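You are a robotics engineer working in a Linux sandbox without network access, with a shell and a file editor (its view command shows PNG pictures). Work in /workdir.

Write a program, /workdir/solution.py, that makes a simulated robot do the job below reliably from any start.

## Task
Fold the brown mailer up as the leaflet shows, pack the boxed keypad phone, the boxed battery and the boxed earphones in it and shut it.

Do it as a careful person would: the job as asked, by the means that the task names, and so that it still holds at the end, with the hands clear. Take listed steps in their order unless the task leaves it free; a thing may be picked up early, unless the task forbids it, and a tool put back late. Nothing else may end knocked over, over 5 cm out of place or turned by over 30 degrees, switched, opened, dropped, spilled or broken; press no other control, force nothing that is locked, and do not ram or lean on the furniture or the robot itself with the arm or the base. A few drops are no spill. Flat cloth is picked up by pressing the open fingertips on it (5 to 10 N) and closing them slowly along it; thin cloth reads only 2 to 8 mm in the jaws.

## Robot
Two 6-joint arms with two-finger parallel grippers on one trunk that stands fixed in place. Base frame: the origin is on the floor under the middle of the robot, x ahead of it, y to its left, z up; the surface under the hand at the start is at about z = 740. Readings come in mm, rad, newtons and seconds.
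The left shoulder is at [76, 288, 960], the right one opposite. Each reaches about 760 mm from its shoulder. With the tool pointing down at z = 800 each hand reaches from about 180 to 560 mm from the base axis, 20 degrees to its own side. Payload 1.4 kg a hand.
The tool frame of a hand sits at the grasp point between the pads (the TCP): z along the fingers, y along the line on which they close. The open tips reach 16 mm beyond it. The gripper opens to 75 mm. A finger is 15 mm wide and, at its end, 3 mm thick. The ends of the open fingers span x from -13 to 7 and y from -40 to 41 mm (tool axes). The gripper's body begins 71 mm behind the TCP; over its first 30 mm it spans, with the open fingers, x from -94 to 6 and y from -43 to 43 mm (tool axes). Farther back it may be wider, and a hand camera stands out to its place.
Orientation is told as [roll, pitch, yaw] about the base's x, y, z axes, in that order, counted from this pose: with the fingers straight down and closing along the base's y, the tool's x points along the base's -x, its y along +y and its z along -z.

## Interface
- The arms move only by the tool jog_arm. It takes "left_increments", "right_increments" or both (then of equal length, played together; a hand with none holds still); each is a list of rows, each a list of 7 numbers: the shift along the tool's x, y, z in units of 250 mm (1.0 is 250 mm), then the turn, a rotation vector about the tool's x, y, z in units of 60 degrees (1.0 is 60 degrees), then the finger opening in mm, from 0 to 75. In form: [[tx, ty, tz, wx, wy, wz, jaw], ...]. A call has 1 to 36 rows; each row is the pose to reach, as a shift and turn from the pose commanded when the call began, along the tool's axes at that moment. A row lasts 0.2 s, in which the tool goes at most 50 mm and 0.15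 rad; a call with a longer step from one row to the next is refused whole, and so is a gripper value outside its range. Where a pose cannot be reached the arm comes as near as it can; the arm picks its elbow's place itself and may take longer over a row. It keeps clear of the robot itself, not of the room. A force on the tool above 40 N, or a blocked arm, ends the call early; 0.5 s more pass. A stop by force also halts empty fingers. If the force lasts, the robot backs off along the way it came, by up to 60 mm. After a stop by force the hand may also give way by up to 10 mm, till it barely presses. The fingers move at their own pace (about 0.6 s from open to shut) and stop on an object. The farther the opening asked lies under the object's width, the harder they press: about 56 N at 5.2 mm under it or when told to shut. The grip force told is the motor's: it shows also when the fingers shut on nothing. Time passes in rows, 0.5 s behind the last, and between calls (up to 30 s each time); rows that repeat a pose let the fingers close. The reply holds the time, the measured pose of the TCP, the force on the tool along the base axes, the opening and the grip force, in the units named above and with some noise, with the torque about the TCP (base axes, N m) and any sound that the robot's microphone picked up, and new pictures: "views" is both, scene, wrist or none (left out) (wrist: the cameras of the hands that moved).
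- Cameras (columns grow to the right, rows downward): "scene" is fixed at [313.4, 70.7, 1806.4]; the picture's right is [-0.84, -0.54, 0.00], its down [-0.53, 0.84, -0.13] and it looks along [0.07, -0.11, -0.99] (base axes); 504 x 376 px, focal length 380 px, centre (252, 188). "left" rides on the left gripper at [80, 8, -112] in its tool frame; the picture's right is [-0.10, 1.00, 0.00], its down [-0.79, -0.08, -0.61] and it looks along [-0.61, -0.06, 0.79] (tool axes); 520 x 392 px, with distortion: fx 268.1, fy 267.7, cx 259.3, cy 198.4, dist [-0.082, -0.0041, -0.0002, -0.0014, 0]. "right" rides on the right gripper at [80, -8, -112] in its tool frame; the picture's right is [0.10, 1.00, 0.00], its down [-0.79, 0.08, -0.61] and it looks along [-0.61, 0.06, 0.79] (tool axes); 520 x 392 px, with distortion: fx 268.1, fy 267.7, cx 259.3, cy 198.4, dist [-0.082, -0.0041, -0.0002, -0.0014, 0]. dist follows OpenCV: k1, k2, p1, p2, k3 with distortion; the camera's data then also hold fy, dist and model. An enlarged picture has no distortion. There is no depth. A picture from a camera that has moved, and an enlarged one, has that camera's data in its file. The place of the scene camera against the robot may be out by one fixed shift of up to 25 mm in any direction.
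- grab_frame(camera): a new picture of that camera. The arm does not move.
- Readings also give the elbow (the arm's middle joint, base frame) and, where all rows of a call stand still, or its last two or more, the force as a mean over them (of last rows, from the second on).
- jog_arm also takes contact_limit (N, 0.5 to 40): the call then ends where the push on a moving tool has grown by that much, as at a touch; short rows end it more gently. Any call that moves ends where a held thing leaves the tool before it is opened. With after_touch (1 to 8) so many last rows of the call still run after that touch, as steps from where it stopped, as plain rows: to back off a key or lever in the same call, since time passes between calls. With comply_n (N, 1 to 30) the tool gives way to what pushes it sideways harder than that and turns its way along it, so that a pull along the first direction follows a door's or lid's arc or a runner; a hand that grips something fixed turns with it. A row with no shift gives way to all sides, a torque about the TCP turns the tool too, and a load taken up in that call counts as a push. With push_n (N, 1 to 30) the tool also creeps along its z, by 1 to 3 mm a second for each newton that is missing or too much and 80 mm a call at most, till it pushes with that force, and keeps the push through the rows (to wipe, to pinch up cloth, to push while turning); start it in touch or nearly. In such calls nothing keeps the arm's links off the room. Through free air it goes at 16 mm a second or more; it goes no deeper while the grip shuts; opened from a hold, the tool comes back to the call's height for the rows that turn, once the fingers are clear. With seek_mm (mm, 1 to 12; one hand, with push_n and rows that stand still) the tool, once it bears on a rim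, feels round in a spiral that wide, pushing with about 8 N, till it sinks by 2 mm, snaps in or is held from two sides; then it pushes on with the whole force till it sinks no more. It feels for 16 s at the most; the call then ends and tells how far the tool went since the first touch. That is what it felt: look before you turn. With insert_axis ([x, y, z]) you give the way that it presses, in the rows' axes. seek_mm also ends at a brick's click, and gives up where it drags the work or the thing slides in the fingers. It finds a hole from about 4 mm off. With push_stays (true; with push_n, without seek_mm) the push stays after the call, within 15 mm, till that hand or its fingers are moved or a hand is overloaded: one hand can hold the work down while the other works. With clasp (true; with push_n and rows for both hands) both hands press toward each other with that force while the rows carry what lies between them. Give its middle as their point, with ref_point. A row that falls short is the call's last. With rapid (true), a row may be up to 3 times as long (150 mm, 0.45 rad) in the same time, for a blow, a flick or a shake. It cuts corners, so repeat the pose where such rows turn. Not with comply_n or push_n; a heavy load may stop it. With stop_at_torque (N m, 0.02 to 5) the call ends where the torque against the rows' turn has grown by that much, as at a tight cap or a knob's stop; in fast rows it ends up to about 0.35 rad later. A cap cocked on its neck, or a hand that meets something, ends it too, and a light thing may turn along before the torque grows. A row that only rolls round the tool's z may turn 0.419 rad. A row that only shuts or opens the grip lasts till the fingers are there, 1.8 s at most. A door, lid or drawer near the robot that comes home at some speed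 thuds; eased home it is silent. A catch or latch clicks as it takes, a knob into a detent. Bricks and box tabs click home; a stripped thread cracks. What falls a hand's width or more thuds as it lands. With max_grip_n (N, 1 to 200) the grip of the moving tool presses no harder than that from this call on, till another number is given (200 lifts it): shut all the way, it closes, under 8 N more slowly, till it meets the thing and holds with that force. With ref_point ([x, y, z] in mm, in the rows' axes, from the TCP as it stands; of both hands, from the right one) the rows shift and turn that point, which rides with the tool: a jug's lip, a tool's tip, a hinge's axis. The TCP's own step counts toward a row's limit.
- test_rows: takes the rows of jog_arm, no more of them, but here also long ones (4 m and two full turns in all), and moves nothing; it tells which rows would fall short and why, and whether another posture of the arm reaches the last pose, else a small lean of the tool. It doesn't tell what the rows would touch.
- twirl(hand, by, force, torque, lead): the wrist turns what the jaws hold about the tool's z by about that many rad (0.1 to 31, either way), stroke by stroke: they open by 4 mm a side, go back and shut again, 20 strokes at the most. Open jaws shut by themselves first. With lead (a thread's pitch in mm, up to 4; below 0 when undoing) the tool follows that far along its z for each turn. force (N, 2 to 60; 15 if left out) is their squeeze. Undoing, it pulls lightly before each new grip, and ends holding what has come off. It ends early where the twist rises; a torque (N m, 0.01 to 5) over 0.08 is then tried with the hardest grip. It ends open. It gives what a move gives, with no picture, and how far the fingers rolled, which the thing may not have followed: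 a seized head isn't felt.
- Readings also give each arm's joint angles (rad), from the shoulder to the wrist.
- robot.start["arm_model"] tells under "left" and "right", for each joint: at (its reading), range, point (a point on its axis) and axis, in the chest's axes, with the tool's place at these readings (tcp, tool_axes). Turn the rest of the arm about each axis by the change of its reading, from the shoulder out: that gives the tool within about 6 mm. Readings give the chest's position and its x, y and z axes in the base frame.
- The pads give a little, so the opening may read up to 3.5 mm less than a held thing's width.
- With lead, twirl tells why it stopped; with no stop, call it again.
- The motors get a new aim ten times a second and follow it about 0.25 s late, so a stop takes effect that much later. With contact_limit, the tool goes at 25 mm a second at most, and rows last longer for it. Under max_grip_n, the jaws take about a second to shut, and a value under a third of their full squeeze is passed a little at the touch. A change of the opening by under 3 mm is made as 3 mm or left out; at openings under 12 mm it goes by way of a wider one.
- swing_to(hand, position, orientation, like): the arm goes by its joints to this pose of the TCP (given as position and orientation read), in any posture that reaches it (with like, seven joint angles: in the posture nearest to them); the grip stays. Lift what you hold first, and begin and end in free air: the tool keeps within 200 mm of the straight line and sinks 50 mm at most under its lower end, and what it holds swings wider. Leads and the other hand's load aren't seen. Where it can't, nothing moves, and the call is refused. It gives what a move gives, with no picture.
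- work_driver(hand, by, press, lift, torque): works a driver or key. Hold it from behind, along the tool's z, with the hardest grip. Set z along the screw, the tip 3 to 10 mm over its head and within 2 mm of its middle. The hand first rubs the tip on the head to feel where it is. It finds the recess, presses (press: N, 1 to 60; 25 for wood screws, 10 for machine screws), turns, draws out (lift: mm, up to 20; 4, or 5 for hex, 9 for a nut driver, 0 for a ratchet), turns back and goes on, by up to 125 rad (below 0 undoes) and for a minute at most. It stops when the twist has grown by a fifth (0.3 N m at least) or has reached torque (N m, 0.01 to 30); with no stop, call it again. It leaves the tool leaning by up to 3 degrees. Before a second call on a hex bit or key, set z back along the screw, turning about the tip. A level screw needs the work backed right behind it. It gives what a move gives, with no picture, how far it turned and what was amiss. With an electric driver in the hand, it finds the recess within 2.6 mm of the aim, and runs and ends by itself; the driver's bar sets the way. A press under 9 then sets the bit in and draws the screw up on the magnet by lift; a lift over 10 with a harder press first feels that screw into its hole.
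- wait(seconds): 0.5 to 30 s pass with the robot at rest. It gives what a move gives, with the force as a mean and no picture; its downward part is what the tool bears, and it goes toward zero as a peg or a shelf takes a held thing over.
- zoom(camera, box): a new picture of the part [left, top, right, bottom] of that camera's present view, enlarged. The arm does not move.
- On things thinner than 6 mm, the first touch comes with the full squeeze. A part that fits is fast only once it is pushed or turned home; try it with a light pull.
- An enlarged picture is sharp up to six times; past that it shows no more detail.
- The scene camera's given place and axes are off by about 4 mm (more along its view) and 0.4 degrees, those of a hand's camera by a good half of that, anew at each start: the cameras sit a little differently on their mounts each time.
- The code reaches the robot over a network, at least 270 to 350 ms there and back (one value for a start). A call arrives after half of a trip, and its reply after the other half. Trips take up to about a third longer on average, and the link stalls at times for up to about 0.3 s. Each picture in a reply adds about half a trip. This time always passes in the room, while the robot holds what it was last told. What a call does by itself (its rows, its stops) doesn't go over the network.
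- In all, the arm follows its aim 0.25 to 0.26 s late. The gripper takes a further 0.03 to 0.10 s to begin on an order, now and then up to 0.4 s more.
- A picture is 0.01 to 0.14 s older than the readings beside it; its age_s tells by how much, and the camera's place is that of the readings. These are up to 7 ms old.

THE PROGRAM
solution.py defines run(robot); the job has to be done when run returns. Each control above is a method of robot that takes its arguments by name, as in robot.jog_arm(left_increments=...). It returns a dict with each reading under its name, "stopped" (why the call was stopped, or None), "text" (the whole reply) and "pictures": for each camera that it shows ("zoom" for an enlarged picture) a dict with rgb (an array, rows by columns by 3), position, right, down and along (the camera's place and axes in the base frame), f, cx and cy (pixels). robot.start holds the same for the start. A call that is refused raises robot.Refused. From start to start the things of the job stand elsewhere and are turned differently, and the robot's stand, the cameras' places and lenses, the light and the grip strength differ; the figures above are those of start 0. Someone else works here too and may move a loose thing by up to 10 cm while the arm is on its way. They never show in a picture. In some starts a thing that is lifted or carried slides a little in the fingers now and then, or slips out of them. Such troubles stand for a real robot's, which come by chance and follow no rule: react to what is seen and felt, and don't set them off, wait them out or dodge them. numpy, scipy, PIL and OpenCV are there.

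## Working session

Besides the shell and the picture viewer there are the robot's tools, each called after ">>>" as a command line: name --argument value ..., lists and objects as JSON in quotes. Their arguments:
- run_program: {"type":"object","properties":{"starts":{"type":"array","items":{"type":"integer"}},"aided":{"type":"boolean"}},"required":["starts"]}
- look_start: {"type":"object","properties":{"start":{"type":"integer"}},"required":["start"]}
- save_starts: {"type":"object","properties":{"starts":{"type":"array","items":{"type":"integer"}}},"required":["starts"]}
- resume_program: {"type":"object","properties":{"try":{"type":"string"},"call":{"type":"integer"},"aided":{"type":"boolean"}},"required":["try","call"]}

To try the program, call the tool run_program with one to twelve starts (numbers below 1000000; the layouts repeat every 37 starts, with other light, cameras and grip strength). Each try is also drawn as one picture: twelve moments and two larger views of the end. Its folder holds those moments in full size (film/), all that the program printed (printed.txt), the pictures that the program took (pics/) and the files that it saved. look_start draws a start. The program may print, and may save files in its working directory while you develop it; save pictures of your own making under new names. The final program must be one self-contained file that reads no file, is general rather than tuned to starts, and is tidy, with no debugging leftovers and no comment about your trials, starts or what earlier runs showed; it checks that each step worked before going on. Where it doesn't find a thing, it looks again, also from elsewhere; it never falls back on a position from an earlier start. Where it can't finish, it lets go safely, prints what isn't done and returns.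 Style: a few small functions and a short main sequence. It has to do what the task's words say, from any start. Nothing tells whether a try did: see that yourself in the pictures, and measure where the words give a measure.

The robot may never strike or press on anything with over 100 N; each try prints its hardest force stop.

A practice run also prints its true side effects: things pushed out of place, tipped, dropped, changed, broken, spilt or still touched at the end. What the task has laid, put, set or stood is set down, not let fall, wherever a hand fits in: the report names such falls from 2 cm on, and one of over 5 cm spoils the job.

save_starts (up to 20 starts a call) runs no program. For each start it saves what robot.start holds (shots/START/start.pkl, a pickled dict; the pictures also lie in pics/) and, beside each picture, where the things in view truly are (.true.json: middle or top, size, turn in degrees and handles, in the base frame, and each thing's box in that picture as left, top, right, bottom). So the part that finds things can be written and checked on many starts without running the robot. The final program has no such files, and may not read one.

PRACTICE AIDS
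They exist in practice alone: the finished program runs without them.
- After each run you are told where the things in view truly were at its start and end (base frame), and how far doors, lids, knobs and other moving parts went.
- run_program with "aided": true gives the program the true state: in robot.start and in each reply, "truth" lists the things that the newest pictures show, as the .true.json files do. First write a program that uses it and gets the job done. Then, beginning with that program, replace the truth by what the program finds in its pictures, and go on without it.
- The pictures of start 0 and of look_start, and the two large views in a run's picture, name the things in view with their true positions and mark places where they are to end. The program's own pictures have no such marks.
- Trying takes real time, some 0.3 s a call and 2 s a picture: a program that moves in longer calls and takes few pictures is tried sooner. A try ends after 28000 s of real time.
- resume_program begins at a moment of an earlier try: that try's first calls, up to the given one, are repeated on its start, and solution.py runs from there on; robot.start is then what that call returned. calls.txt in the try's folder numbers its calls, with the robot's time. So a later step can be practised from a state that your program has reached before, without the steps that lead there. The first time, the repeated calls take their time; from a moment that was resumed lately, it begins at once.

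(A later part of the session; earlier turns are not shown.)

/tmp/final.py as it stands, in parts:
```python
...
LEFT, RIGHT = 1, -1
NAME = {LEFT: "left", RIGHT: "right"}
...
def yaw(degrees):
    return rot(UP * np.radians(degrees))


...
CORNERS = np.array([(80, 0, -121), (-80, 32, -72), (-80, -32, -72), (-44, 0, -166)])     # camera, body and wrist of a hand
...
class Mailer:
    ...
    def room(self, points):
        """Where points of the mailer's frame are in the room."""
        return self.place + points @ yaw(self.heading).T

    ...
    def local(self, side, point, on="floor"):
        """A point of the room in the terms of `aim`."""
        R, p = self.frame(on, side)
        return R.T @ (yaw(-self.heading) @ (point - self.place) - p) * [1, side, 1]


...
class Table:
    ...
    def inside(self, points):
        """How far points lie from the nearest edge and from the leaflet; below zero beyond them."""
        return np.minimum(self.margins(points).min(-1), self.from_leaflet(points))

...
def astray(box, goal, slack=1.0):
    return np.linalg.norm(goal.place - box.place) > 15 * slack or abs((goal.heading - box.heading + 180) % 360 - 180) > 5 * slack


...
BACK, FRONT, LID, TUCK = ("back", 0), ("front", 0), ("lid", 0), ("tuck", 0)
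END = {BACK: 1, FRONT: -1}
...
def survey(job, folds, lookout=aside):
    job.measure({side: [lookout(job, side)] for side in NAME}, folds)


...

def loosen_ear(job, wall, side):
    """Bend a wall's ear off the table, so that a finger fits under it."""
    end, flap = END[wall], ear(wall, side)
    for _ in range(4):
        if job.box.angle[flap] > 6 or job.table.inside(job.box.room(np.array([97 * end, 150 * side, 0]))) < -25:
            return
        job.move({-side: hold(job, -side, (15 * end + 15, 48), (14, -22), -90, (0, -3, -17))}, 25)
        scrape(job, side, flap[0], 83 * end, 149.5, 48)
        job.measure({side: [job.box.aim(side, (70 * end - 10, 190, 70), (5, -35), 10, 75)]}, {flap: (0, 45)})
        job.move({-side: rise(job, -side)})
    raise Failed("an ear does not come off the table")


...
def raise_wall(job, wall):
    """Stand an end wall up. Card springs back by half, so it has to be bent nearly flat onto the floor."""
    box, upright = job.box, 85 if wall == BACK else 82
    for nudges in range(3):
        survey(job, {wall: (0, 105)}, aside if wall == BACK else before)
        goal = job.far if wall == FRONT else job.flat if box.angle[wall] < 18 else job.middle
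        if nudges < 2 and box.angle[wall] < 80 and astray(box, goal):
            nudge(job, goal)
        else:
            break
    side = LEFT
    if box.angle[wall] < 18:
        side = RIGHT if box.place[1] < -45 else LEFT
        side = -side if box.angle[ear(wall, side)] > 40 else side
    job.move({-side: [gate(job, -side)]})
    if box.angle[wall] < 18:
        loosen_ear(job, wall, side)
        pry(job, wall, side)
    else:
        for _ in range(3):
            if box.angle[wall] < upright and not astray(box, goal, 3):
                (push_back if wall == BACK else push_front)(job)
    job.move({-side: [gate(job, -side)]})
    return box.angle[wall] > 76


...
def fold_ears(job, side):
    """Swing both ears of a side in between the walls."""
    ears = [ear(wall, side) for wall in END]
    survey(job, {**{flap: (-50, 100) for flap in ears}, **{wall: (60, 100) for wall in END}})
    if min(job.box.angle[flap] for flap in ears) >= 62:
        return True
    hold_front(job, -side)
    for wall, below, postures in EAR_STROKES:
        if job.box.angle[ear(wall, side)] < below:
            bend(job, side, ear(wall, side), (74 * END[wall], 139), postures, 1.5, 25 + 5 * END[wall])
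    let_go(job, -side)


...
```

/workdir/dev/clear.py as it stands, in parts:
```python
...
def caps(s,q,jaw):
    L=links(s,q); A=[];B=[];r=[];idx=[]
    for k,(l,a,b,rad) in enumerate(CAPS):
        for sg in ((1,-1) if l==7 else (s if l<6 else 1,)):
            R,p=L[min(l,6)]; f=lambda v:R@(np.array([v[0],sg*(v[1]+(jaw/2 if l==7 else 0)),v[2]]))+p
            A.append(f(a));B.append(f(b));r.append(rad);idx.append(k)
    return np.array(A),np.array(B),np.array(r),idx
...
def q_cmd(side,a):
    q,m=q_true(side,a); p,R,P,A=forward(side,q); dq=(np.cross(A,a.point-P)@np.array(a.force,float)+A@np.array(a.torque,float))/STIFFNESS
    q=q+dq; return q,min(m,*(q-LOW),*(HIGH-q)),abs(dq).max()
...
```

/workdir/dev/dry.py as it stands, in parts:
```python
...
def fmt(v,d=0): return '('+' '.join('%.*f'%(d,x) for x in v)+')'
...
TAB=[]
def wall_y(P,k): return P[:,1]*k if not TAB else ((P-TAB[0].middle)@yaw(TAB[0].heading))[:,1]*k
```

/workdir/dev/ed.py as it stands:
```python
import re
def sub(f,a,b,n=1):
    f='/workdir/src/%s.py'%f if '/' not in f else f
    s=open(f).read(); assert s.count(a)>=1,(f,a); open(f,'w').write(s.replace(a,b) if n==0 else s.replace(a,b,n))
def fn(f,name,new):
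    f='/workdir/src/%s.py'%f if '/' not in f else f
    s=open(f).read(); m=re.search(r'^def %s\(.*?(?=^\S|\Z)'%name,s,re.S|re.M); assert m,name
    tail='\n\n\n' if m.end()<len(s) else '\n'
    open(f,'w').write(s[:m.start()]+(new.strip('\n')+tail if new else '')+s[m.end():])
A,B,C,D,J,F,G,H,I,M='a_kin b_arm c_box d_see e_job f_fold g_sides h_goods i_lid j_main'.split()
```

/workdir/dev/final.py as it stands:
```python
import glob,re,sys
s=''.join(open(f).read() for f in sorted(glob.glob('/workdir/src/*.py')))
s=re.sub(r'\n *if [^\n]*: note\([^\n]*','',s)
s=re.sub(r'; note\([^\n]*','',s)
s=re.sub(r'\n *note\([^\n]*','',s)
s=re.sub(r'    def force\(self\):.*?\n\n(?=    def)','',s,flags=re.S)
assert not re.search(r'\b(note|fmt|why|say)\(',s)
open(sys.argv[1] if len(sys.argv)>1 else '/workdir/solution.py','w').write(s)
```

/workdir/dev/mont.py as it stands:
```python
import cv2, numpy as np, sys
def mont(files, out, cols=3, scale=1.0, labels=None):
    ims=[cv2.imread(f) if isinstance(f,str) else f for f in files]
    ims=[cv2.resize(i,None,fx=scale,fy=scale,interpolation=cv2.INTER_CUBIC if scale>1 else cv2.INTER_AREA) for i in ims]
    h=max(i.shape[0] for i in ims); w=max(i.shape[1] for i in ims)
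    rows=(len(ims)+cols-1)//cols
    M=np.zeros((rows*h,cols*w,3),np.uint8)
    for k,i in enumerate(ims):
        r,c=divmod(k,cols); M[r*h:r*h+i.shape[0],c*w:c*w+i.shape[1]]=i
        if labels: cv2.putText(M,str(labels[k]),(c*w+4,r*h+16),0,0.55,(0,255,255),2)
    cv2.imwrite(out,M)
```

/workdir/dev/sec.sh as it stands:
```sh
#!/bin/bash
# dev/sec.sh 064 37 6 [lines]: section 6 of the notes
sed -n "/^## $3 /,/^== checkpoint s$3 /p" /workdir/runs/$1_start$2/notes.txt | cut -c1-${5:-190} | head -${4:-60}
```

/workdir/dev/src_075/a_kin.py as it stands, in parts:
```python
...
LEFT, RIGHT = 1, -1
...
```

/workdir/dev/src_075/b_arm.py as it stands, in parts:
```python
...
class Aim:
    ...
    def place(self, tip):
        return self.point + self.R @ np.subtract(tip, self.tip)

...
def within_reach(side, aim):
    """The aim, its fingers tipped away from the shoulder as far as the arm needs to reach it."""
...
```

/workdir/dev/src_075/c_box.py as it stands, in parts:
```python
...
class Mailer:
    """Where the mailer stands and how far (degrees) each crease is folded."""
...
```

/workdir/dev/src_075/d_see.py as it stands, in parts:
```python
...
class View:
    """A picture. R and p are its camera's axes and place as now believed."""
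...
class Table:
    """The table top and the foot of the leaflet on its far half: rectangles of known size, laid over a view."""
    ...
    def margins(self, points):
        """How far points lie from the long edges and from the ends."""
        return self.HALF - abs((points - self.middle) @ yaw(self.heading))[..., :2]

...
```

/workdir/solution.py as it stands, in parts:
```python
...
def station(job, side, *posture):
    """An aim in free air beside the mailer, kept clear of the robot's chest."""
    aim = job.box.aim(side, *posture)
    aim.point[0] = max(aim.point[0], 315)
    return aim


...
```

```bash
cd /workdir; for s in 102 200 201 202 203; do dev/sec.sh 071 $s 3 60 150 | grep "pried\|peak\|STOP" ; echo; done; dev/sec.sh 070 60 3 30 170; dev/sec.sh 069 64 3 30 170
```

```text
167 pried l(-69 91 46) F(4.0 -6.3 3.3) w74.9 g0 M(464 21) h0 t1 feL=42.8 fro=68.9 oR=1.2
219 peak l(-13 61 17) F(6.0 -5.2 -16.2) r(26 22 4) F(0.3 -2.5 -8.9) M(469 22) h-3 t0 feL=-72.7 fro=159.4 feR=-72.7 rL=1

215 pried l(-69 89 49) F(3.8 -5.1 3.9) w74.9 g2 M(457 1) h-1 t0 feL=14.6 fro=73.3
271 peak l(-12 60 16) F(5.4 -4.6 -15.8) r(29 22 5) F(-0.4 -2.3 -8.4) M(464 3) h-5 t0 feL=-71.5 fro=159.1 feR=-71.5 beL=-22

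185 pried l(-68 91 47) F(4.2 -7.1 2.3) w75.1 g2 M(473 -1) h-2 t1 feL=22.9 fro=74.6
240 peak l(-15 60 16) F(6.3 -4.5 -15.4) r(28 23 4) F(0.9 -3.0 -9.2) M(479 0) h-5 t0 feL=-71.1 fro=159 feR=-71.1 rL=0.9

158 pried l(-70 90 46) F(3.7 -5.8 4.6) w75.1 g0 M(466 -16) h-1 t1 feL=35.9 fro=73.2
212 peak l(-13 59 15) F(5.3 -3.8 -14.7) r(28 21 5) F(0.2 -2.5 -8.8) M(473 -12) h-5 t0 feL=-69.7 fro=158.6 feR=-69.7 rL=0.9 beL=-16.2

153 pried l(-70 91 46) F(4.5 -7.1 3.4) w75.0 g0 M(470 4) h-2 t1 feL=46 fro=69.5
207 peak l(-13 61 17) F(6.1 -5.1 -15.8) r(26 25 5) F(0.9 -3.2 -9.8) M(474 5) h-4 t0 feL=-72.1 fro=159.2 feR=-72.1 rL=0.9 beL=-16.1
233 peak l(-17 61 15) F(7.4 -5.1 -15.7) r(27 23 4) F(0.4 -2.7 -9.0) M(477 6) h-5 t0 feL=-74.4 feR=-74.4

## 3 raising the front wall
192  see 243 (420.6 -117.8) 12.4 /(430 -116) 13 fro=2.2/None
195  see 257 (470.0 -63.1) 3.3 /(479 -62) 4 fro=1.6/None
199 3 l(-110 92 12) F(1.1 -3.6 3.0) w75.1 g2 M(479 -62) h4 t0 feL=19 bac=84 fro=10.5 beR=-21.4 lid=0.3 wR=1.2
224 pried l(-68 91 48) F(4.6 -6.5 3.5) w75.1 g2 M(493 -63) h-2 t4 feL=15.7 bac=85.3 fro=45.4 oR=4.3
226  see 118 (477.7 -64.8) -0.7 /(488 -63) 0 fro=19.6/20.0 feL=3.0/9.1
229  see 307 (478.3 -65.3) -0.7 /(488 -64) 0 fro=19.6/None
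271 peak l(-21 64 5) F(2.7 -1.8 -5.5) r(29 21 2) F(-0.9 -1.9 -6.8) M(512 -60) h-14 t0 fro=108.4 bac=82.2 feL=5.6 oR=0.2 rL=1.2 beL=-21.4
274  see 321 (503.5 -62.3) -14.8 /(512 -60) -14 fro=69.1/64.5 feL=-29.0/6.2 feR=-0.8/0.5
  STOP 276 stopped in row 13 (left hand): the arm was blocked; the commanded pose is now the measured one
276 TROUBLE an arm met something unforeseen @raise_wall:1094 survey:971 measure:749 views:743 move:713 l(-85 182 151) F(0.0 0.0 0.0) r(-40 193 132) F(0.0 -0.0 0.0)  
286  see 38 (530.5 -71.4) -22.1 /(512 -60) -14 
286 found 38 (530.5 -71.4) -22.1  fro=64.5
286 TROUBLE the mailer is not to be found @find_again:863 l(-389 275 156) F(-0.4 0.0 3.2) r(-144 337 162) F(0.1 0.2 -1.8)  
296  see 41 (530.2 -71.4) -22.2 /(512 -60) -14 
296 found 41 (530.2 -71.4) -22.2  
296 TROUBLE the mailer is not to be found @find_again:863 l(-389 275 157) F(-0.5 -0.3 2.8) r(-143 338 163) F(-0.1 0.1 -2.5)  
306  see 40 (530.4 -70.6) -22.1 /(512 -60) -14 
306 found 40 (530.4 -70.6) -22.1  
306 TROUBLE the mailer is not to be found @find_again:863 l(-390 275 156) F(-0.5 -0.4 3.4) r(-143 338 162) F(-0.1 0.2 -2.4)  
316  see 40 (530.1 -71.0) -22.2 /(512 -60) -14 
316 found 40 (530.1 -71.0) -22.2  
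316 TROUBLE the mailer is not to be found @find_again:863 l(-390 275 156) F(-0.4 -0.3 3.4) r(-143 338 162) F(-0.1 0.1 -1.6)  
326  see 48 (518.5 -68.9) -18.7 /(512 -60) -14 
326 found 48 (518.5 -68.9) -18.7  
326 TROUBLE the mailer is not to be found @find_again:863 l(-361 300 157) F(-0.4 -0.3 2.8) r(-151 327 161) F(-0.1 0.0 -1.1)  
FAILED raising the front wall
## 3 raising the front wall
189  see 260 (421.4 -118.8) 9.7 /(430 -120) 10 fro=1.9/None
192  see 262 (469.7 -66.7) 4.8 /(478 -69) 5 fro=1.5/None
196 3 l(-118 107 -10) F(1.9 -7.5 3.0) w75.1 g0 M(478 -74) h9 t0 feL=-6.6 bac=84.4 beR=-21.6
214 pried l(-68 92 46) F(-0.7 2.7 1.6) w75.1 g0 M(484 -81) h9 t0 feL=71.3 bac=83.5 fro=0.9
216  see 126 (474.9 -78.9) 8.7 /(484 -81) 9 fro=1.1/0.0 feL=0.0/None
219  see 255 (475.5 -79.1) 8.7 /(484 -80) 9 fro=0.4/None
222  see 286 (476.8 -63.2) 4.7 /(486 -66) 5 fro=0.7/None
226 3 l(-110 89 11) F(0.3 -0.9 3.3) w75.1 g1 M(486 -66) h5 t0 feL=47.4 fro=9
249 pried l(-68 90 49) F(3.2 -5.1 0.9) w75.1 g1 M(489 -65) h3 t0 feL=62.1 fro=75.5
251  see 118 (478.4 -61.9) 3.5 /(489 -65) 3 fro=39.6/40.6 feL=33.0/47.9
254  see 294 (479.1 -62.8) 3.5 /(489 -65) 3 fro=39.6/None
304 peak l(-15 59 34) F(7.9 -9.0 -19.5) r(41 30 5) F(-2.6 -3.5 -6.6) M(522 -78) h-11 t0 feL=45.7 fro=93.4
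307  see 309 (511.2 -75.3) -11.2 /(520 -77) -11 fro=52.1/None feL=35.7/45.6 feR=0.3/0.8
348 peak l(-19 65 4) F(2.7 -0.3 -6.4) r(41 29 6) F(-2.5 -3.3 -7.2) M(557 -88) h-28 t0 feL=43.8
351  see 364 (548.1 -84.5) -27.6 /(556 -86) -28 fro=51.2/54.1 feL=44.3/43.8 feR=0.3/0.7
353  see 162 (570.5 -94.7) -29.3 /(556 -86) -28 fro=38.9/54.1
356  see 173 (481.6 -44.4) -8.7 /(496 -58) -8 fro=57.6/None
359  see 264 (489.2 -62.3) -0.1 /(499 -65) 0 fro=52.0/None
397 peak l(-18 64 7) F(1.7 0.8 -2.2) r(40 30 6) F(-1.7 -3.5 -7.4) M(536 -80) h-18 t0 bac=80.6 fro=90.4 feL=42.6
400  see 313 (525.7 -78.2) -17.3 /(536 -79) -18 fro=50.4/None feL=56.9/42.6 feR=1.4/0.7
  STOP 402 stopped in row 9 (left hand): the arm was blocked; the commanded pose is now the measured one
402 TROUBLE an arm met something unforeseen @raise_wall:1091 survey:968 measure:748 views:743 move:713 l(-101 183 142) F(0.0 0.0 0.0) r(-31 185 127) F(0.0 -0.0 0.0) M(536
412  see 203 (529.7 -78.3) -17.3 /(536 -79) -18 
412 found 203 (529.7 -78.3) -17.3  fro=54.2
  STOP 413 stopped in row 8 (left hand): the force on the tool passed its limit at 40 N (the readings are from 
413 TROUBLE an arm met something unforeseen @raise_wall:1091 survey:968 measure:748 views:743 move:713 l(-160 246 147) F(0.0 0.0 0.0) r(-97 241 146) F(0.0 -0.0 0.0)  
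  STOP 415 stopped in row 5 (left hand): the arm was blocked; the commanded pose is now the measured one
423  see 211 (529.0 -78.0) -17.3 /(536 -79) -18 
423 found 211 (529.0 -78.0) -17.3  
```

```bash
cd /workdir; sed -n 25,90p dev/dry.py | cut -c1-330; cat dry; cat dev/x23.py | cut -c1-250
```

```text
    def __getitem__(s,k): return s.arm[k]
    def move(s,ways,step=40,views='none',**o):
        line=[f for f in inspect.stack(0)[1:5] if f.function not in('move','look','follow')][0]; b=copy.copy(s.box); W={};M={k:(9,0) for k in ways};D={k:0 for k in ways};G=(999,);TL={k:(0,0) for k in ways};Y={k:(0,0) for k in ways}
        for n in range(max(map(len,ways.values()))):
            legs={k:(s[k].aim,w[min(n,len(w)-1)]) for k,w in ways.items()}
            new=[getattr(w[n],'state',None) for w in ways.values() if n<len(w)]; new=[x for x in new if x]; st=dict(new[0]) if new else s.state
            if new: st={k:max((x[k] for x in new),key=lambda v:abs(v-s.box.angle[k])) for k in st}
            parts=max(gap((a.place(e.tip),a.R),(e.point,e.R),12,.15) for a,e in legs.values())
            s.rowcount+=max(gap((a.place(e.tip),a.R),(e.point,e.R),step,.125) for a,e in legs.values())
            for t in np.arange(1,parts+1)/parts:
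                b.angle={k:s.state[k]+t*(st[k]-s.state[k]) for k in st}
                A={k:legs[k][0].toward(legs[k][1],t) if k in legs else s[k].aim for k in NAME}; A0=A; A={k:within_reach(k,A[k]) for k in A}; TL={k:max(TL[k],(np.degrees(np.linalg.norm(rotvec(A[k].R@A0[k].R.T))),n)) for k in ways}; Q={k:q_cmd(k,A[k]) for k in NAME}; QT={k:q_true(k,A[k])[0] for k in NAME}
                G=min(G,armgap(QT[1],QT[-1],A[1].jaw,A[-1].jaw)+(n,))
                for k in NAME:
                    if k in ways:
                        q=Q[k][0]; j=np.r_[q-LOW,HIGH-q]; M[k]=min(M[k],(Q[k][1],'%d:q%d'%(n,j.argmin()%6+1) if j.min()<=Q[k][1]+1e-6 else '%d:far'%n),key=lambda x:x[0]); D[k]=max(D[k],Q[k][2])
                        tr=trunk(k,q,A[k].jaw); a_,b_,r_,_=caps(k,q,A[k].jaw); Y[k]=max(Y[k],((np.maximum(wall_y(a_,k),wall_y(b_,k))+r_).max(),n))
                        if tr<float(os.environ.get("TR",15)): M[k]=min(M[k],(tr/1000-1,'%d:trunk'%n),key=lambda x:x[0])
                    for key,d in clearance(b,k,A[k]).items():
                        if d<{'tip':-1.6,'fing':1.5}.get(key[0],7) and d<W.get((k,)+key,(99,))[0]: W[(k,)+key]=(d,n)
            s.state=st
            for k in ways: s[k].aim=legs[k][1]
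            s.all.append((b.place,b.heading,dict(st),{k:s[k].aim for k in NAME}))
        key='%s:%d'%(line.function,line.lineno)
        if not s.out or s.out[-1][0]!=key: s.out.append([key,{},0])
        rec=s.out[-1][1]; c=s.out[-1][2]; s.out[-1][2]+=len(max(ways.values(),key=len))
        def put(k,v,t):
            if v<rec.get(k,(1e9,))[0]: rec[k]=(v,t)
        for k in ways:
            if M[k][0]<.2: put((k,'m'),M[k][0],'%s m%.2f[%s+%d]'%(NAME[k][0],*M[k],c))
            if Y[k][0]>float(os.environ.get('WIDE',405)): put((k,'y'),-Y[k][0],'%s wide%.0f@%d'%(NAME[k][0],Y[k][0],Y[k][1]+c))
            if TL[k][0]>1: put((k,'t'),-TL[k][0],'%s tilt%.0f@%d'%(NAME[k][0],TL[k][0],TL[k][1]+c))
            if D[k]>.16: put((k,'d'),-D[k],'%s dq%.2f'%(NAME[k][0],D[k]))
        if G[0]<28: put('g',G[0],'gap%d[%d,%d]@%d'%(*G[:3],G[3]+c))
        for k,v in W.items():
            if k[0] in ways and (v[0]<-4.5 or k[1] not in('tip','fing')): put((k[0],k[1].replace('tip','fing'),k[2]),v[0],'%s.%s-%s=%.0f@%d'%(NAME[k[0]][0],k[1],k[2],v[0],v[1]+c))
        return True
    def show(s,idx,out='/workdir/dev/a.png',views=((200,25),(270,5),(180,5)),**k):
        ims=[]
        for i in idx:
            b=copy.copy(s.box); b.place,b.heading,b.angle,A=s.all[i]; ims+=draw(b,A,views,**k)
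        mont(ims,out,len(views) if len(views)>1 else 3)
def note(*a,**k): pass
def variant(side): return 1

TAB=[]
def wall_y(P,k): return P[:,1]*k if not TAB else ((P-TAB[0].middle)@yaw(TAB[0].heading))[:,1]*k
#!/usr/bin/env python
import sys; sys.path.insert(0,'/workdir/dev')
from dry import *
checkpoint=lambda n:None
true_angles=lambda r:{}
import builtins,dry as _d; _d.checkpoint=checkpoint
exec(compile(open('/workdir/dev/%s.py'%sys.argv[1]).read(),'x','exec'))
o=dict(a.split('=') for a in sys.argv[2:])
box=Mailer(*eval(o.get('at','440,18,-3.9')))
box.angle.update(globals().get('ASSUME',{}))
arms=DryArms(box)
PEAK={}; CAMS=[]
def EXPECT(s,f,r):
    if s.box.angle[f]>75: return s.box.angle[f]
    pk=max([a[2][f] for a in s.arms.all]); return max(np.interp(pk,[0,8,14,37,64,125,160,172],[0,0,3,14,26,66,86,92]),0) if pk>s.box.angle[f] else s.box.angle[f]
class DrySight:
    def __getattr__(s,k): return lambda *a,**k:300
class DryJob(Job):
    def __init__(s): s.arms=arms; s.box=box; s.sight=DrySight(); s.scene=None
    def look(s,ways): s.move(ways); return 500
    def move(s,ways,step=40,**k): s.arms.move(ways,step)
    def follow(s,ways,*a,**k): s.arms.move(ways,9); return True
    def measure(s,ways,folds): s.move(ways); s.box.angle.update({f:EXPECT(s,f,r) for f,r in folds.items()}); s.arms.state=dict(s.box.angle); CAMS.extend(camview(s.box,k,w[-1]) for k,w in ways.items() if 'cam' in o)
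    def overview(s,*a): return None
    def views(s,ways): s.move(ways); CAMS.extend(camview(s.box,k,w[-1]) for k,w in list(ways.items())[:1] if 'cam' in o); return [None]
job=DryJob()
def fake_goods(job,k):
    import pickle,json
    job.find_table(View(pickle.load(open(f'/workdir/shots/{k}/start.pkl','rb'))['pictures']['scene'])); job.goods=goods()
    T={t['name'].split()[-1]:t for t in json.load(open(f'/workdir/shots/{k}/pics/000_scene.true.json'))['things']}
    for g in job.goods: g.place=np.r_[T[g.name]['centre'][:2],TABLE]; g.heading=T[g.name]['yaw']; g.misfit=0
    def seen(job,g,v,h=0):
        job.arms[1].width=job.arms[-1].width=g.size[1]-2
        if h: g.place=job.box.place.copy()
        return True
    _d.seen_in=seen
    return T
if 'PRE' in globals(): PRE(job)
globals()[o.get('f','main')](job)
for k,rec,_ in arms.out:
    if rec: print(k,*[t for v,t in rec.values()])
print('rows',arms.rowcount,'aims',len(arms.all))
if 'show' in o: arms.show(eval(o['show']+','),**({'views':eval(o['views'])} if 'views' in o else {}),scale=float(o.get('scale',.8)))
if 'cam' in o: mont(CAMS,'/workdir/dev/a.png',4)
def main(job):
    b=job.box; fake_goods(job,int(o.get('k',0))); print(*[(fmt(g.place[:2]),g.heading) for g in (job.flat,job.far,job.near)])
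    if 'tab' in o: _d.TAB.append(job.table); print('table',job.table.heading,job.table.middle)
    def at(g): b.place=g.place+np.r_[OFF[:2],0]; b.heading=g.heading+OFF[2]
    P=int(o.get('p',1))
    at(job.flat); job.move({s:[aside(job,s)] for s in NAME}); nudge(job,Mailer(*b.place[:2]+5,b.heading)); at(job.flat); job.move({s:[aside(job,s)] for s in NAME}); job.move({-P:[gate(job,-P)]})
    job.move({-P: hold(job, -P, (30, 48), (14, -22), -90, (0, -3, -17))}, 25); scrape(job,P,'back ear',83,149.5,48)
    b.angle[ear(BACK,P)]=12; pry(job,BACK,P)
    if P<0: job.move({LEFT:[gate(job,LEFT)]}); job.move({s:[aside(job,s)] for s in NAME})
    at(job.middle); job.move({RIGHT:[gate(job,RIGHT)]}); b.angle[BACK]=26; push_back(job); b.angle[BACK]=55; push_back(job); b.angle[BACK]=85
    job.move({s:[before(job,s)] for s in NAME}); nudge(job,job.far)
    at(job.far); job.move({s:[before(job,s)] for s in NAME}); job.move({-P:[gate(job,-P)]}); b.angle[ear(FRONT,P)]=12; pry(job,FRONT,P)
    if P<0: job.move({LEFT:[gate(job,LEFT)]}); job.move({s:[aside(job,s)] for s in NAME})
    job.move({RIGHT:[gate(job,RIGHT)]}); b.angle[FRONT]=36; push_front(job); b.angle[FRONT]=90
    if 'short' in o: return
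    at(job.near)
    for s in NAME:
        b.angle.update({ear(BACK,s):-14,ear(FRONT,s):-36}); hold_front(job,-s); b.angle[BACK]=80
        for wall, below, postures in EAR_STROKES: bend(job, s, ear(wall, s), (74 * END[wall], 139), postures, 1.5, 25 + 5 * END[wall])
        let_go(job,-s); job.move({s:[aside(job,s)] for s in NAME})
    for s in NAME:
        hold_front(job,-s); b.angle[BACK]=80; square_back(job,s); lift_side(job,s); job.move({s:[aside(job,s)]}); heave_side(job,s); job.move({s:[aside(job,s)]}); b.angle.update({('outer',s):24,('rim',s):5}); roll_side(job,s); lock_side(job,s); b.ang
    b.angle[TUCK]=0; job.measure=lambda w,f:job.move(w); fold_tuck(job); b.angle[TUCK]=76
    for s in NAME: fold_wing(job,s); b.angle['wing',s]=86
    at(job.near); job.move({s:[above(job,s)] for s in NAME}); tuck_in(job)
import os
OFF=eval(os.environ.get('OFF','0,0,0'))
```

```bash
cd /workdir; cat > /tmp/w.py <<'E'
import sys; sys.path.insert(0,'/workdir/dev')
from dry import *
import dry as D, pickle
class J: pass
for k,poses in ((23,[(512,-60,-14,'X'),(488,-64,0,'ok'),(530,-71,-22,'?')]),(27,[(536,-79,-18,'X'),(555,-85,-28,'X'),(520,-68,-9,'ok'),(522,-78,-11,'ok')]),(25,[(532,-140,-6,'ok'),(564,-137,-16,'ok'),(445,-140,10,'ok')]),(10,[(470,20,-5,'ok')])):
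    j=J(); j.table=Table(View(pickle.load(open(f'/workdir/shots/{k}/start.pkl','rb'))['pictures']['scene'])); print(k,j.table.heading,j.table.middle)
    D.TAB[:]=[j.table]
    for *p,tag in poses:
        j.box=Mailer(*p); out=[]
        for f in (before,aside,above,gate):
            a=within_reach(LEFT,f(j,LEFT)); q=q_cmd(LEFT,a)[0]; a_,b_,r_,_=caps(LEFT,q,a.jaw); w=np.maximum(wall_y(a_,1),wall_y(b_,1))+r_
            parts=np.array([a.place(part) for part in ((80, 0, -121), (-75, 0, -72), (-44, 0, -166))])
            out.append('%s wide%.0f[%d] m%s'%(f.__name__,w.max(),w.argmax(),fmt(j.table.margins(parts)[:,1])))
        print('  ',p,tag,*out)
E
python /tmp/w.py; for k in 23 25; do WIDE=470 ./dry x23 k=$k tab=1 p=-1 2>&1 | grep "wide\|tilt\|table\|far\|^(" | cut -c1-150; echo; done
```

```text
23 -44 [ 540. -396.  740.]
   [512, -60, -14] X before wide569[5] m(98 38 4) aside wide572[5] m(94 27 -0) above wide416[7] m(206 130 141) gate wide491[12] m(24 162 104)
   [488, -64, 0] ok before wide507[5] m(173 91 64) aside wide508[5] m(171 77 62) above wide366[7] m(285 177 203) gate wide423[12] m(92 207 160)
   [530, -71, -22] ? before wide569[5] m(93 24 1) aside wide570[5] m(88 17 -2) above wide429[7] m(180 118 127) gate wide504[12] m(11 155 100)
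27 -45 [ 548. -412.  740.]
   [536, -79, -18] X before wide562[5] m(106 31 9) aside wide564[5] m(99 22 4) above wide422[7] m(197 124 137) gate wide494[12] m(21 160 106)
   [555, -85, -28] X before wide528[5] m(18 5 -49) aside wide538[5] m(20 -3 -51) above wide438[7] m(163 110 121) gate wide512[12] m(3 150 100)
   [520, -68, -9] ok before wide556[5] m(117 49 16) aside wide561[5] m(111 36 11) above wide406[7] m(230 139 157) gate wide473[12] m(42 171 118)
   [522, -78, -11] ok before wide553[5] m(117 51 18) aside wide557[5] m(112 39 14) above wide404[7] m(227 141 157) gate wide474[12] m(41 173 118)
25 -45 [ 596. -412.  740.]
   [532, -140, -6] ok before wide464[5] m(203 133 101) aside wide465[5] m(202 120 98) above wide321[7] m(321 223 245) gate wide386[12] m(129 253 202)
   [564, -137, -16] ok before wide492[5] m(173 90 72) aside wide494[5] m(166 81 68) above wide360[7] m(265 186 204) gate wide426[12] m(89 222 174)
   [445, -140, 10] ok before wide325[5] m(350 243 230) aside wide325[5] m(345 228 228) above wide218[7] m(450 320 357) gate wide259[12] m(256 347 312)
10 -1 [620.  12. 740.]
   [470, 20, -5] ok before wide385[3] m(189 235 166) aside wide385[3] m(196 231 164) above wide319[1] m(302 319 292) gate wide325[12] m(190 349 278)
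('(416 -112)', np.float64(16.104840428649528)) ('(491 -85)', np.float64(1.1598713717107219)) ('(450 -77)', np.float64(0.0))
table -44 [ 540. -396.  740.]
main:6 r m0.11[0:q4+0] r tilt4@0
drag:151 r m0.08[0:q4+0] r tilt2@0
main:6 r m0.08[0:q4+0] r tilt4@0
scrape:101 r m0.10[1:far+0] r tilt4@0
scrape:102 r m0.17[0:far+0] r tilt2@3
scrape:104 r m0.14[4:far+0] r tilt2@4
scrape:105 r m0.08[2:far+0] r tilt2@1
pry:141 r m0.08[0:far+0] r tilt4@0
measure:23 r m0.10[1:q4+0] r tilt10@0
main:9 r m0.07[0:q4+1] r tilt4@1
main:10 r m0.08[0:q4+0] r tilt4@0
push_back:180 l wide504@0 r m0.15[0:q6+0]
push_back:181 l wide494@0 l.body-table=5@0
push_back:187 l wide494@5
measure:23 l wide487@0
push_back:180 l wide486@0
push_back:181 l wide480@0
push_back:187 l wide473@6
measure:23 r m0.08[0:q4+0] r tilt4@0
main:11 r m0.12[0:q4+0] r tilt10@0
drag:151 r m0.07[0:q4+0] r tilt8@0
main:12 l wide486@0 r m0.15[0:q4+0]
main:13 l wide487@1 r m0.17[0:q4+1]
push_front:214 l wide474@0
measure:23 l wide486@0 r m0.15[0:q4+0]
main:20 r m0.07[0:q4+0] r tilt2@0
bend:260 r m0.09[1:far+0] r tilt2@0
bend:260 r m0.07[1:q6+0] r tilt12@0
bend:261 r m0.07[0:q6+0] r tilt4@0 r.tip-beR=-13@0
bend:263 r m0.18[0:far+0] r.tip-beR=-14@0
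square_back:37 l wide482@0
square_back:38 l wide475@0 l.tip-wL=-7@0
heave_side:28 l.tip-iL=-25@2 l.body-table=5@0 l.tip-rL=-5@0 l.body-iL=4@3
main:22 r m0.07[0:q4+0] r tilt2@0
main:22 r m0.07[0:q4+0] r tilt2@0
square_back:37 r m0.17[0:q4+0] r tilt6@0
square_back:38 r m0.09[0:far+0] r tilt4@0 r.tip-wR=-9@0
square_back:39 r m0.13[0:far+0] r.tip-wR=-7@0
square_back:40 r m0.08[1:q4+0] r tilt2@1
heave_side:28 r.tip-iR=-25@2 r.body-table=5@0 r.tip-rR=-5@0 r.body-iR=4@3
fold_tuck:28 r m0.07[1:q4+0] r tilt2@1
bend:260 l m0.07[1:far+0] l tilt6@1 l.tip-tuc=-6@1
bend:261 l m0.07[0:far+0] l tilt4@0 l.tip-tuc=-12@0
bend:263 l m0.09[0:far+0] l tilt4@2 l.tip-tuc=-15@0
bend:264 l m0.12[2:far+0] l tilt2@4
bend:260 l m0.08[1:far+0] l tilt8@0
bend:261 l m0.08[0:far+0] l tilt4@0
bend:263 l m0.12[0:far+0] l tilt4@0
fold_tuck:37 r m0.07[7:q4+0] r tilt2@6 r.tip-lid=-10@0 r.fing-wR=-22@0
bend:260 l wide481@0
bend:260 r m0.07[0:q4+0] r tilt6@0
bend:261 r m0.17[0:far+0] r.tip-wR=-7@0
tuck_in:69 r m0.08[2:far+0] r tilt4@1
tuck_in:72 l m0.07[1:far+0] l tilt2@2
tuck_in:73 l m0.14[0:far+0]
tuck_in:80 r m0.08[2:far+0] r tilt4@2 r.body-bac=3@0 r.body-lid=4@0 r.body-beR=5@0 r.body-oR=5@0 r.body-wR=6@0

('(449 -154)', np.float64(6.584437834047128)) ('(514 -140)', np.float64(0.0)) ('(471 -133)', np.float64(0.0))
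table -45 [ 596. -412.  740.]
main:6 r m0.09[0:q4+0] r tilt2@0
drag:151 r m0.11[0:q4+0] r tilt2@0
main:6 r m0.10[0:q4+0] r tilt2@0
scrape:101 r m0.08[0:far+0] r tilt4@1
scrape:102 r m0.08[3:far+0] r tilt4@2
scrape:104 r m0.08[0:far+0] r tilt4@2
scrape:105 r m0.13[2:far+0] r tilt4@2
pry:141 r m0.07[0:far+0] r tilt4@0
measure:23 r m0.08[1:far+0] r tilt8@0
main:9 r m0.08[0:q4+1] r tilt2@1
main:10 r m0.09[0:q4+0] r tilt2@0
push_back:180 l wide495@0
push_back:181 l wide480@0 l.body-table=5@0
push_back:187 l wide485@5
measure:23 l wide478@0
push_back:180 l wide479@0
push_back:183 l m0.09[0:far+4] l tilt12@4
push_back:185 l m0.09[0:far+3] l tilt12@2 l dq0.16
push_back:187 l m0.09[1:far+0] l tilt12@0
measure:23 r m0.10[0:q4+0] r tilt2@0
main:11 r m0.10[0:q4+0] r tilt8@0
drag:151 r m0.08[0:q4+0] r tilt6@0
drag:152 l m0.07[10:far+0] l tilt2@10 l.body-lid=-26@6 l.arm-tuc=-25@6 l.body-wL=-26@6 l.arm-lid=-4@6 r.body-wR=-10@6 l.fing-lid=-7@6 l.motor-lid=-5@6
main:12 l m0.09[0:far+0] l tilt2@0 r m0.08[0:q4+0] r tilt6@0
pry:141 r m0.13[0:q4+0] r tilt4@0 l m0.19[0:far+0]
measure:23 r m0.13[1:q4+0] r tilt6@1
pry:149 l m0.18[1:far+0]
main:13 r m0.08[0:q4+1] r tilt4@1
measure:23 r m0.07[0:q4+0] r tilt6@0
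hold_front:75 r m0.08[0:q4+0] r tilt4@0
main:20 r m0.08[0:q4+0] r tilt2@0
bend:260 r m0.08[1:far+0] r tilt10@1
bend:261 r m0.10[0:far+0] r tilt6@0 r.tip-beR=-13@0
bend:263 r m0.09[0:far+0] r.tip-beR=-14@0
bend:260 r m0.07[1:q6+0] r tilt20@1
bend:261 r m0.08[0:q6+0] r tilt14@0 r.tip-beR=-11@0
bend:263 r m0.09[0:far+0] r tilt6@0 r.tip-beR=-15@0
bend:264 r m0.07[4:q6+0] r tilt8@4
bend:260 r m0.08[0:q6+0] r tilt6@0
square_back:37 l wide471@0
heave_side:28 l.tip-iL=-25@2 l.body-table=5@0 l.tip-rL=-5@0 l.body-iL=4@3
main:22 r m0.08[0:q4+0] r tilt2@0
main:22 r m0.14[0:q4+0] r tilt2@0
square_back:37 r m0.09[0:q4+0] r tilt14@0
square_back:38 r m0.15[0:far+0] r tilt14@0 r.tip-wR=-13@0
square_back:39 r m0.09[0:far+0] r tilt8@0 r.tip-wR=-10@0
square_back:40 r m0.08[1:far+0] r tilt10@1 r.tip-wR=-6@0
lift_side:16 r m0.10[0:q4+0] r tilt8@0
heave_side:28 r.tip-iR=-25@2 r.body-table=5@0 r.tip-rR=-5@0 r.body-iR=4@3
fold_tuck:28 r m0.08[1:q4+0] r tilt8@1
fold_tuck:29 r m0.07[0:q4+0] r tilt6@0 r.fing-wR=-14@2
bend:260 l m0.07[0:far+0] l tilt14@0 l.tip-tuc=-6@1
bend:261 l m0.12[0:far+0] l tilt14@0 l.tip-tuc=-11@0
bend:263 l m0.08[1:far+0] l tilt14@0 l.tip-tuc=-13@0
bend:264 l m0.07[4:far+0] l tilt12@2
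bend:260 l m0.08[1:far+0] l tilt14@1
bend:261 l m0.12[0:far+0] l tilt14@0 l.tip-tuc=-6@0
bend:263 l m0.07[0:far+0] l tilt12@0
bend:264 l m0.08[4:far+0] l tilt6@3
fold_tuck:37 r m0.07[6:q4+0] r tilt8@7 r.tip-lid=-10@0 r.fing-wR=-22@0
<lambda>:23 l m0.12[0:far+0] r m0.09[0:q4+0]
bend:260 l wide473@0
bend:260 r m0.08[1:far+0] r tilt14@0
bend:261 r m0.12[0:far+0] r tilt8@0 r.tip-wR=-10@0
bend:263 r tilt4@0
tuck_in:69 r m0.07[2:far+0] r tilt10@1 r.body-lid=1@2 r.body-wR=2@2 r.body-bac=6@2
tuck_in:70 r m0.09[0:far+0] r tilt4@0 r.body-bac=-2@0 r.body-lid=-3@0 r.body-beR=-19@0 r.body-oR=0@0 r.body-wR=-12@0 r.body-rR=6@0 r.body-iR=6@0
tuck_in:71 r m0.08[0:far+0] r tilt2@1 r.body-bac=-2@0 r.body-lid=-3@0 r.body-beR=-10@0 r.body-oR=0@0 r.body-rR=6@0 r.body-iR=6@0 r.body-wR=-6@0
tuck_in:72 l m0.08[1:far+0] l tilt12@1
tuck_in:73 l m0.08[0:far+0] l tilt8@0 l.tip-tuc=-7@1
tuck_in:77 l m0.08[0:far+0] l tilt6@0
tuck_in:78 l m0.16[0:far+0]
tuck_in:80 l m0.08[1:far+0] l tilt2@2 r m0.07[2:far+0] r tilt10@2 r.body-bac=-3@0 r.fing-lid=-6@0 r.body-lid=-22@0 r.body-beR=-22@0 r.body-oR=-7@0 r.b
```

```bash
cd /workdir/dev; cat > /tmp/e.py <<'E'
from ed import *
sub(F,'''    """An aim in free air beside the mailer, kept clear of the robot's chest."""
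    aim = job.box.aim(side, *posture)
''','''    """An aim in free air beside the mailer, kept clear of the robot's chest and of what stands beside the table."""
    aim = job.box.aim(side, *posture)
    aim.point -= max(42 - job.table.margins(aim.place(CORNERS[-1]))[1], 0) * side * yaw(job.table.heading)[:, 1]
''')
sub(F,'''def loosen_ear(job, wall, side):''','''def overhangs(job, wall, side):
    """Whether a wall's ear, spread out, reaches beyond the table's edge."""
    return job.table.inside(job.box.room(np.array([97 * END[wall], 150 * side, 0]))) < -25


def loosen_ear(job, wall, side):''')
sub(F,'''job.table.inside(job.box.room(np.array([97 * end, 150 * side, 0]))) < -25:''','''overhangs(job, wall, side):''')
sub(F,'''not astray(box, goal, 3):''','''not astray(box, goal, 2):''')
sub(F,'''    survey(job, {**{flap: (-50, 100) for flap in ears}, **{wall: (60, 100) for wall in END}})''',
'''    lookout = before if overhangs(job, FRONT, side) else aside
    survey(job, {**{flap: (-50, 100) for flap in ears}, **{wall: (60, 100) for wall in END}}, lookout)''')
E
PYTHONPATH=. python /tmp/e.py; cd /workdir; diff -r dev/src_075 src; cat > /tmp/w.py <<'E'
import sys; sys.path.insert(0,'/workdir/dev')
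from dry import *
import dry as D, pickle
class J: pass
for k,poses in ((23,[(512,-60,-14),(450,-77,0)]),(27,[(555,-85,-28)]),(10,[(470,20,-5),(422,0,0)])):
    j=J(); j.table=Table(View(pickle.load(open(f'/workdir/shots/{k}/start.pkl','rb'))['pictures']['scene'])); D.TAB[:]=[j.table]
    for p in poses:
        j.box=Mailer(*p); out=[]
        for f in (before,aside,above):
            a=within_reach(LEFT,f(j,LEFT)); q=q_cmd(LEFT,a)[0]; a_,b_,r_,_=caps(LEFT,q,a.jaw); w=np.maximum(wall_y(a_,1),wall_y(b_,1))+r_
            out.append('%s wide%.0f at%s r%s'%(f.__name__,w.max(),fmt(j.box.local(LEFT,a.point)),fmt(j.box.local(RIGHT,f(j,RIGHT).point))))
        print(k,p,*out,[overhangs(j,FRONT,s) for s in NAME])
E
python /tmp/w.py; python dev/final.py; python -m py_compile solution.py && echo compiled; awk 'length>140' solution.py | wc -l; python -m pyflakes solution.py 2>/dev/null | head
```

```text
diff -r dev/src_075/f_fold.py src/f_fold.py
42c42
<     """An aim in free air beside the mailer, kept clear of the robot's chest."""
---
>     """An aim in free air beside the mailer, kept clear of the robot's chest and of what stands beside the table."""
43a44
>     aim.point -= max(42 - job.table.margins(aim.place(CORNERS[-1]))[1], 0) * side * yaw(job.table.heading)[:, 1]
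107a109,113
> def overhangs(job, wall, side):
>     """Whether a wall's ear, spread out, reaches beyond the table's edge."""
>     return job.table.inside(job.box.room(np.array([97 * END[wall], 150 * side, 0]))) < -25
> 
> 
112c118
<         if job.box.angle[flap] > 6 or job.table.inside(job.box.room(np.array([97 * end, 150 * side, 0]))) < -25:
---
>         if job.box.angle[flap] > 6 or overhangs(job, wall, side):
246c252
<             if box.angle[wall] < upright and not astray(box, goal, 3):
---
>             if box.angle[wall] < upright and not astray(box, goal, 2):
279c285,286
<     survey(job, {**{flap: (-50, 100) for flap in ears}, **{wall: (60, 100) for wall in END}})
---
>     lookout = before if overhangs(job, FRONT, side) else aside
>     survey(job, {**{flap: (-50, 100) for flap in ears}, **{wall: (60, 100) for wall in END}}, lookout)
23 (512, -60, -14) before wide526 at(-73 160 140) r(-50 200 140) aside wide526 at(-44 158 140) r(-20 200 140) above wide416 at(-50 150 260) r(-50 150 260) [np.True_, np.False_]
23 (450, -77, 0) before wide469 at(-50 200 140) r(-50 200 140) aside wide469 at(-20 200 140) r(-20 200 140) above wide330 at(-50 150 260) r(-50 150 260) [np.True_, np.False_]
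27 (555, -85, -28) before wide497 at(-77 113 140) r(-50 200 140) aside wide494 at(-47 111 140) r(-20 200 140) above wide438 at(-50 150 260) r(-50 150 260) [np.False_, np.False_]
10 (470, 20, -5) before wide385 at(-50 200 140) r(-50 200 140) aside wide385 at(-20 200 140) r(-20 200 140) above wide319 at(-50 150 260) r(-50 150 260) [np.False_, np.False_]
10 (422, 0, 0) before wide363 at(-50 200 140) r(-50 200 140) aside wide363 at(-20 200 140) r(-20 200 140) above wide326 at(-50 150 260) r(-50 150 260) [np.False_, np.False_]
compiled
0
```

```bash
cd /workdir; cp solution.py dev/solution_075.py; rm -rf dev/src_075; cp -r src dev/src_075
```

```text
(no output)
```

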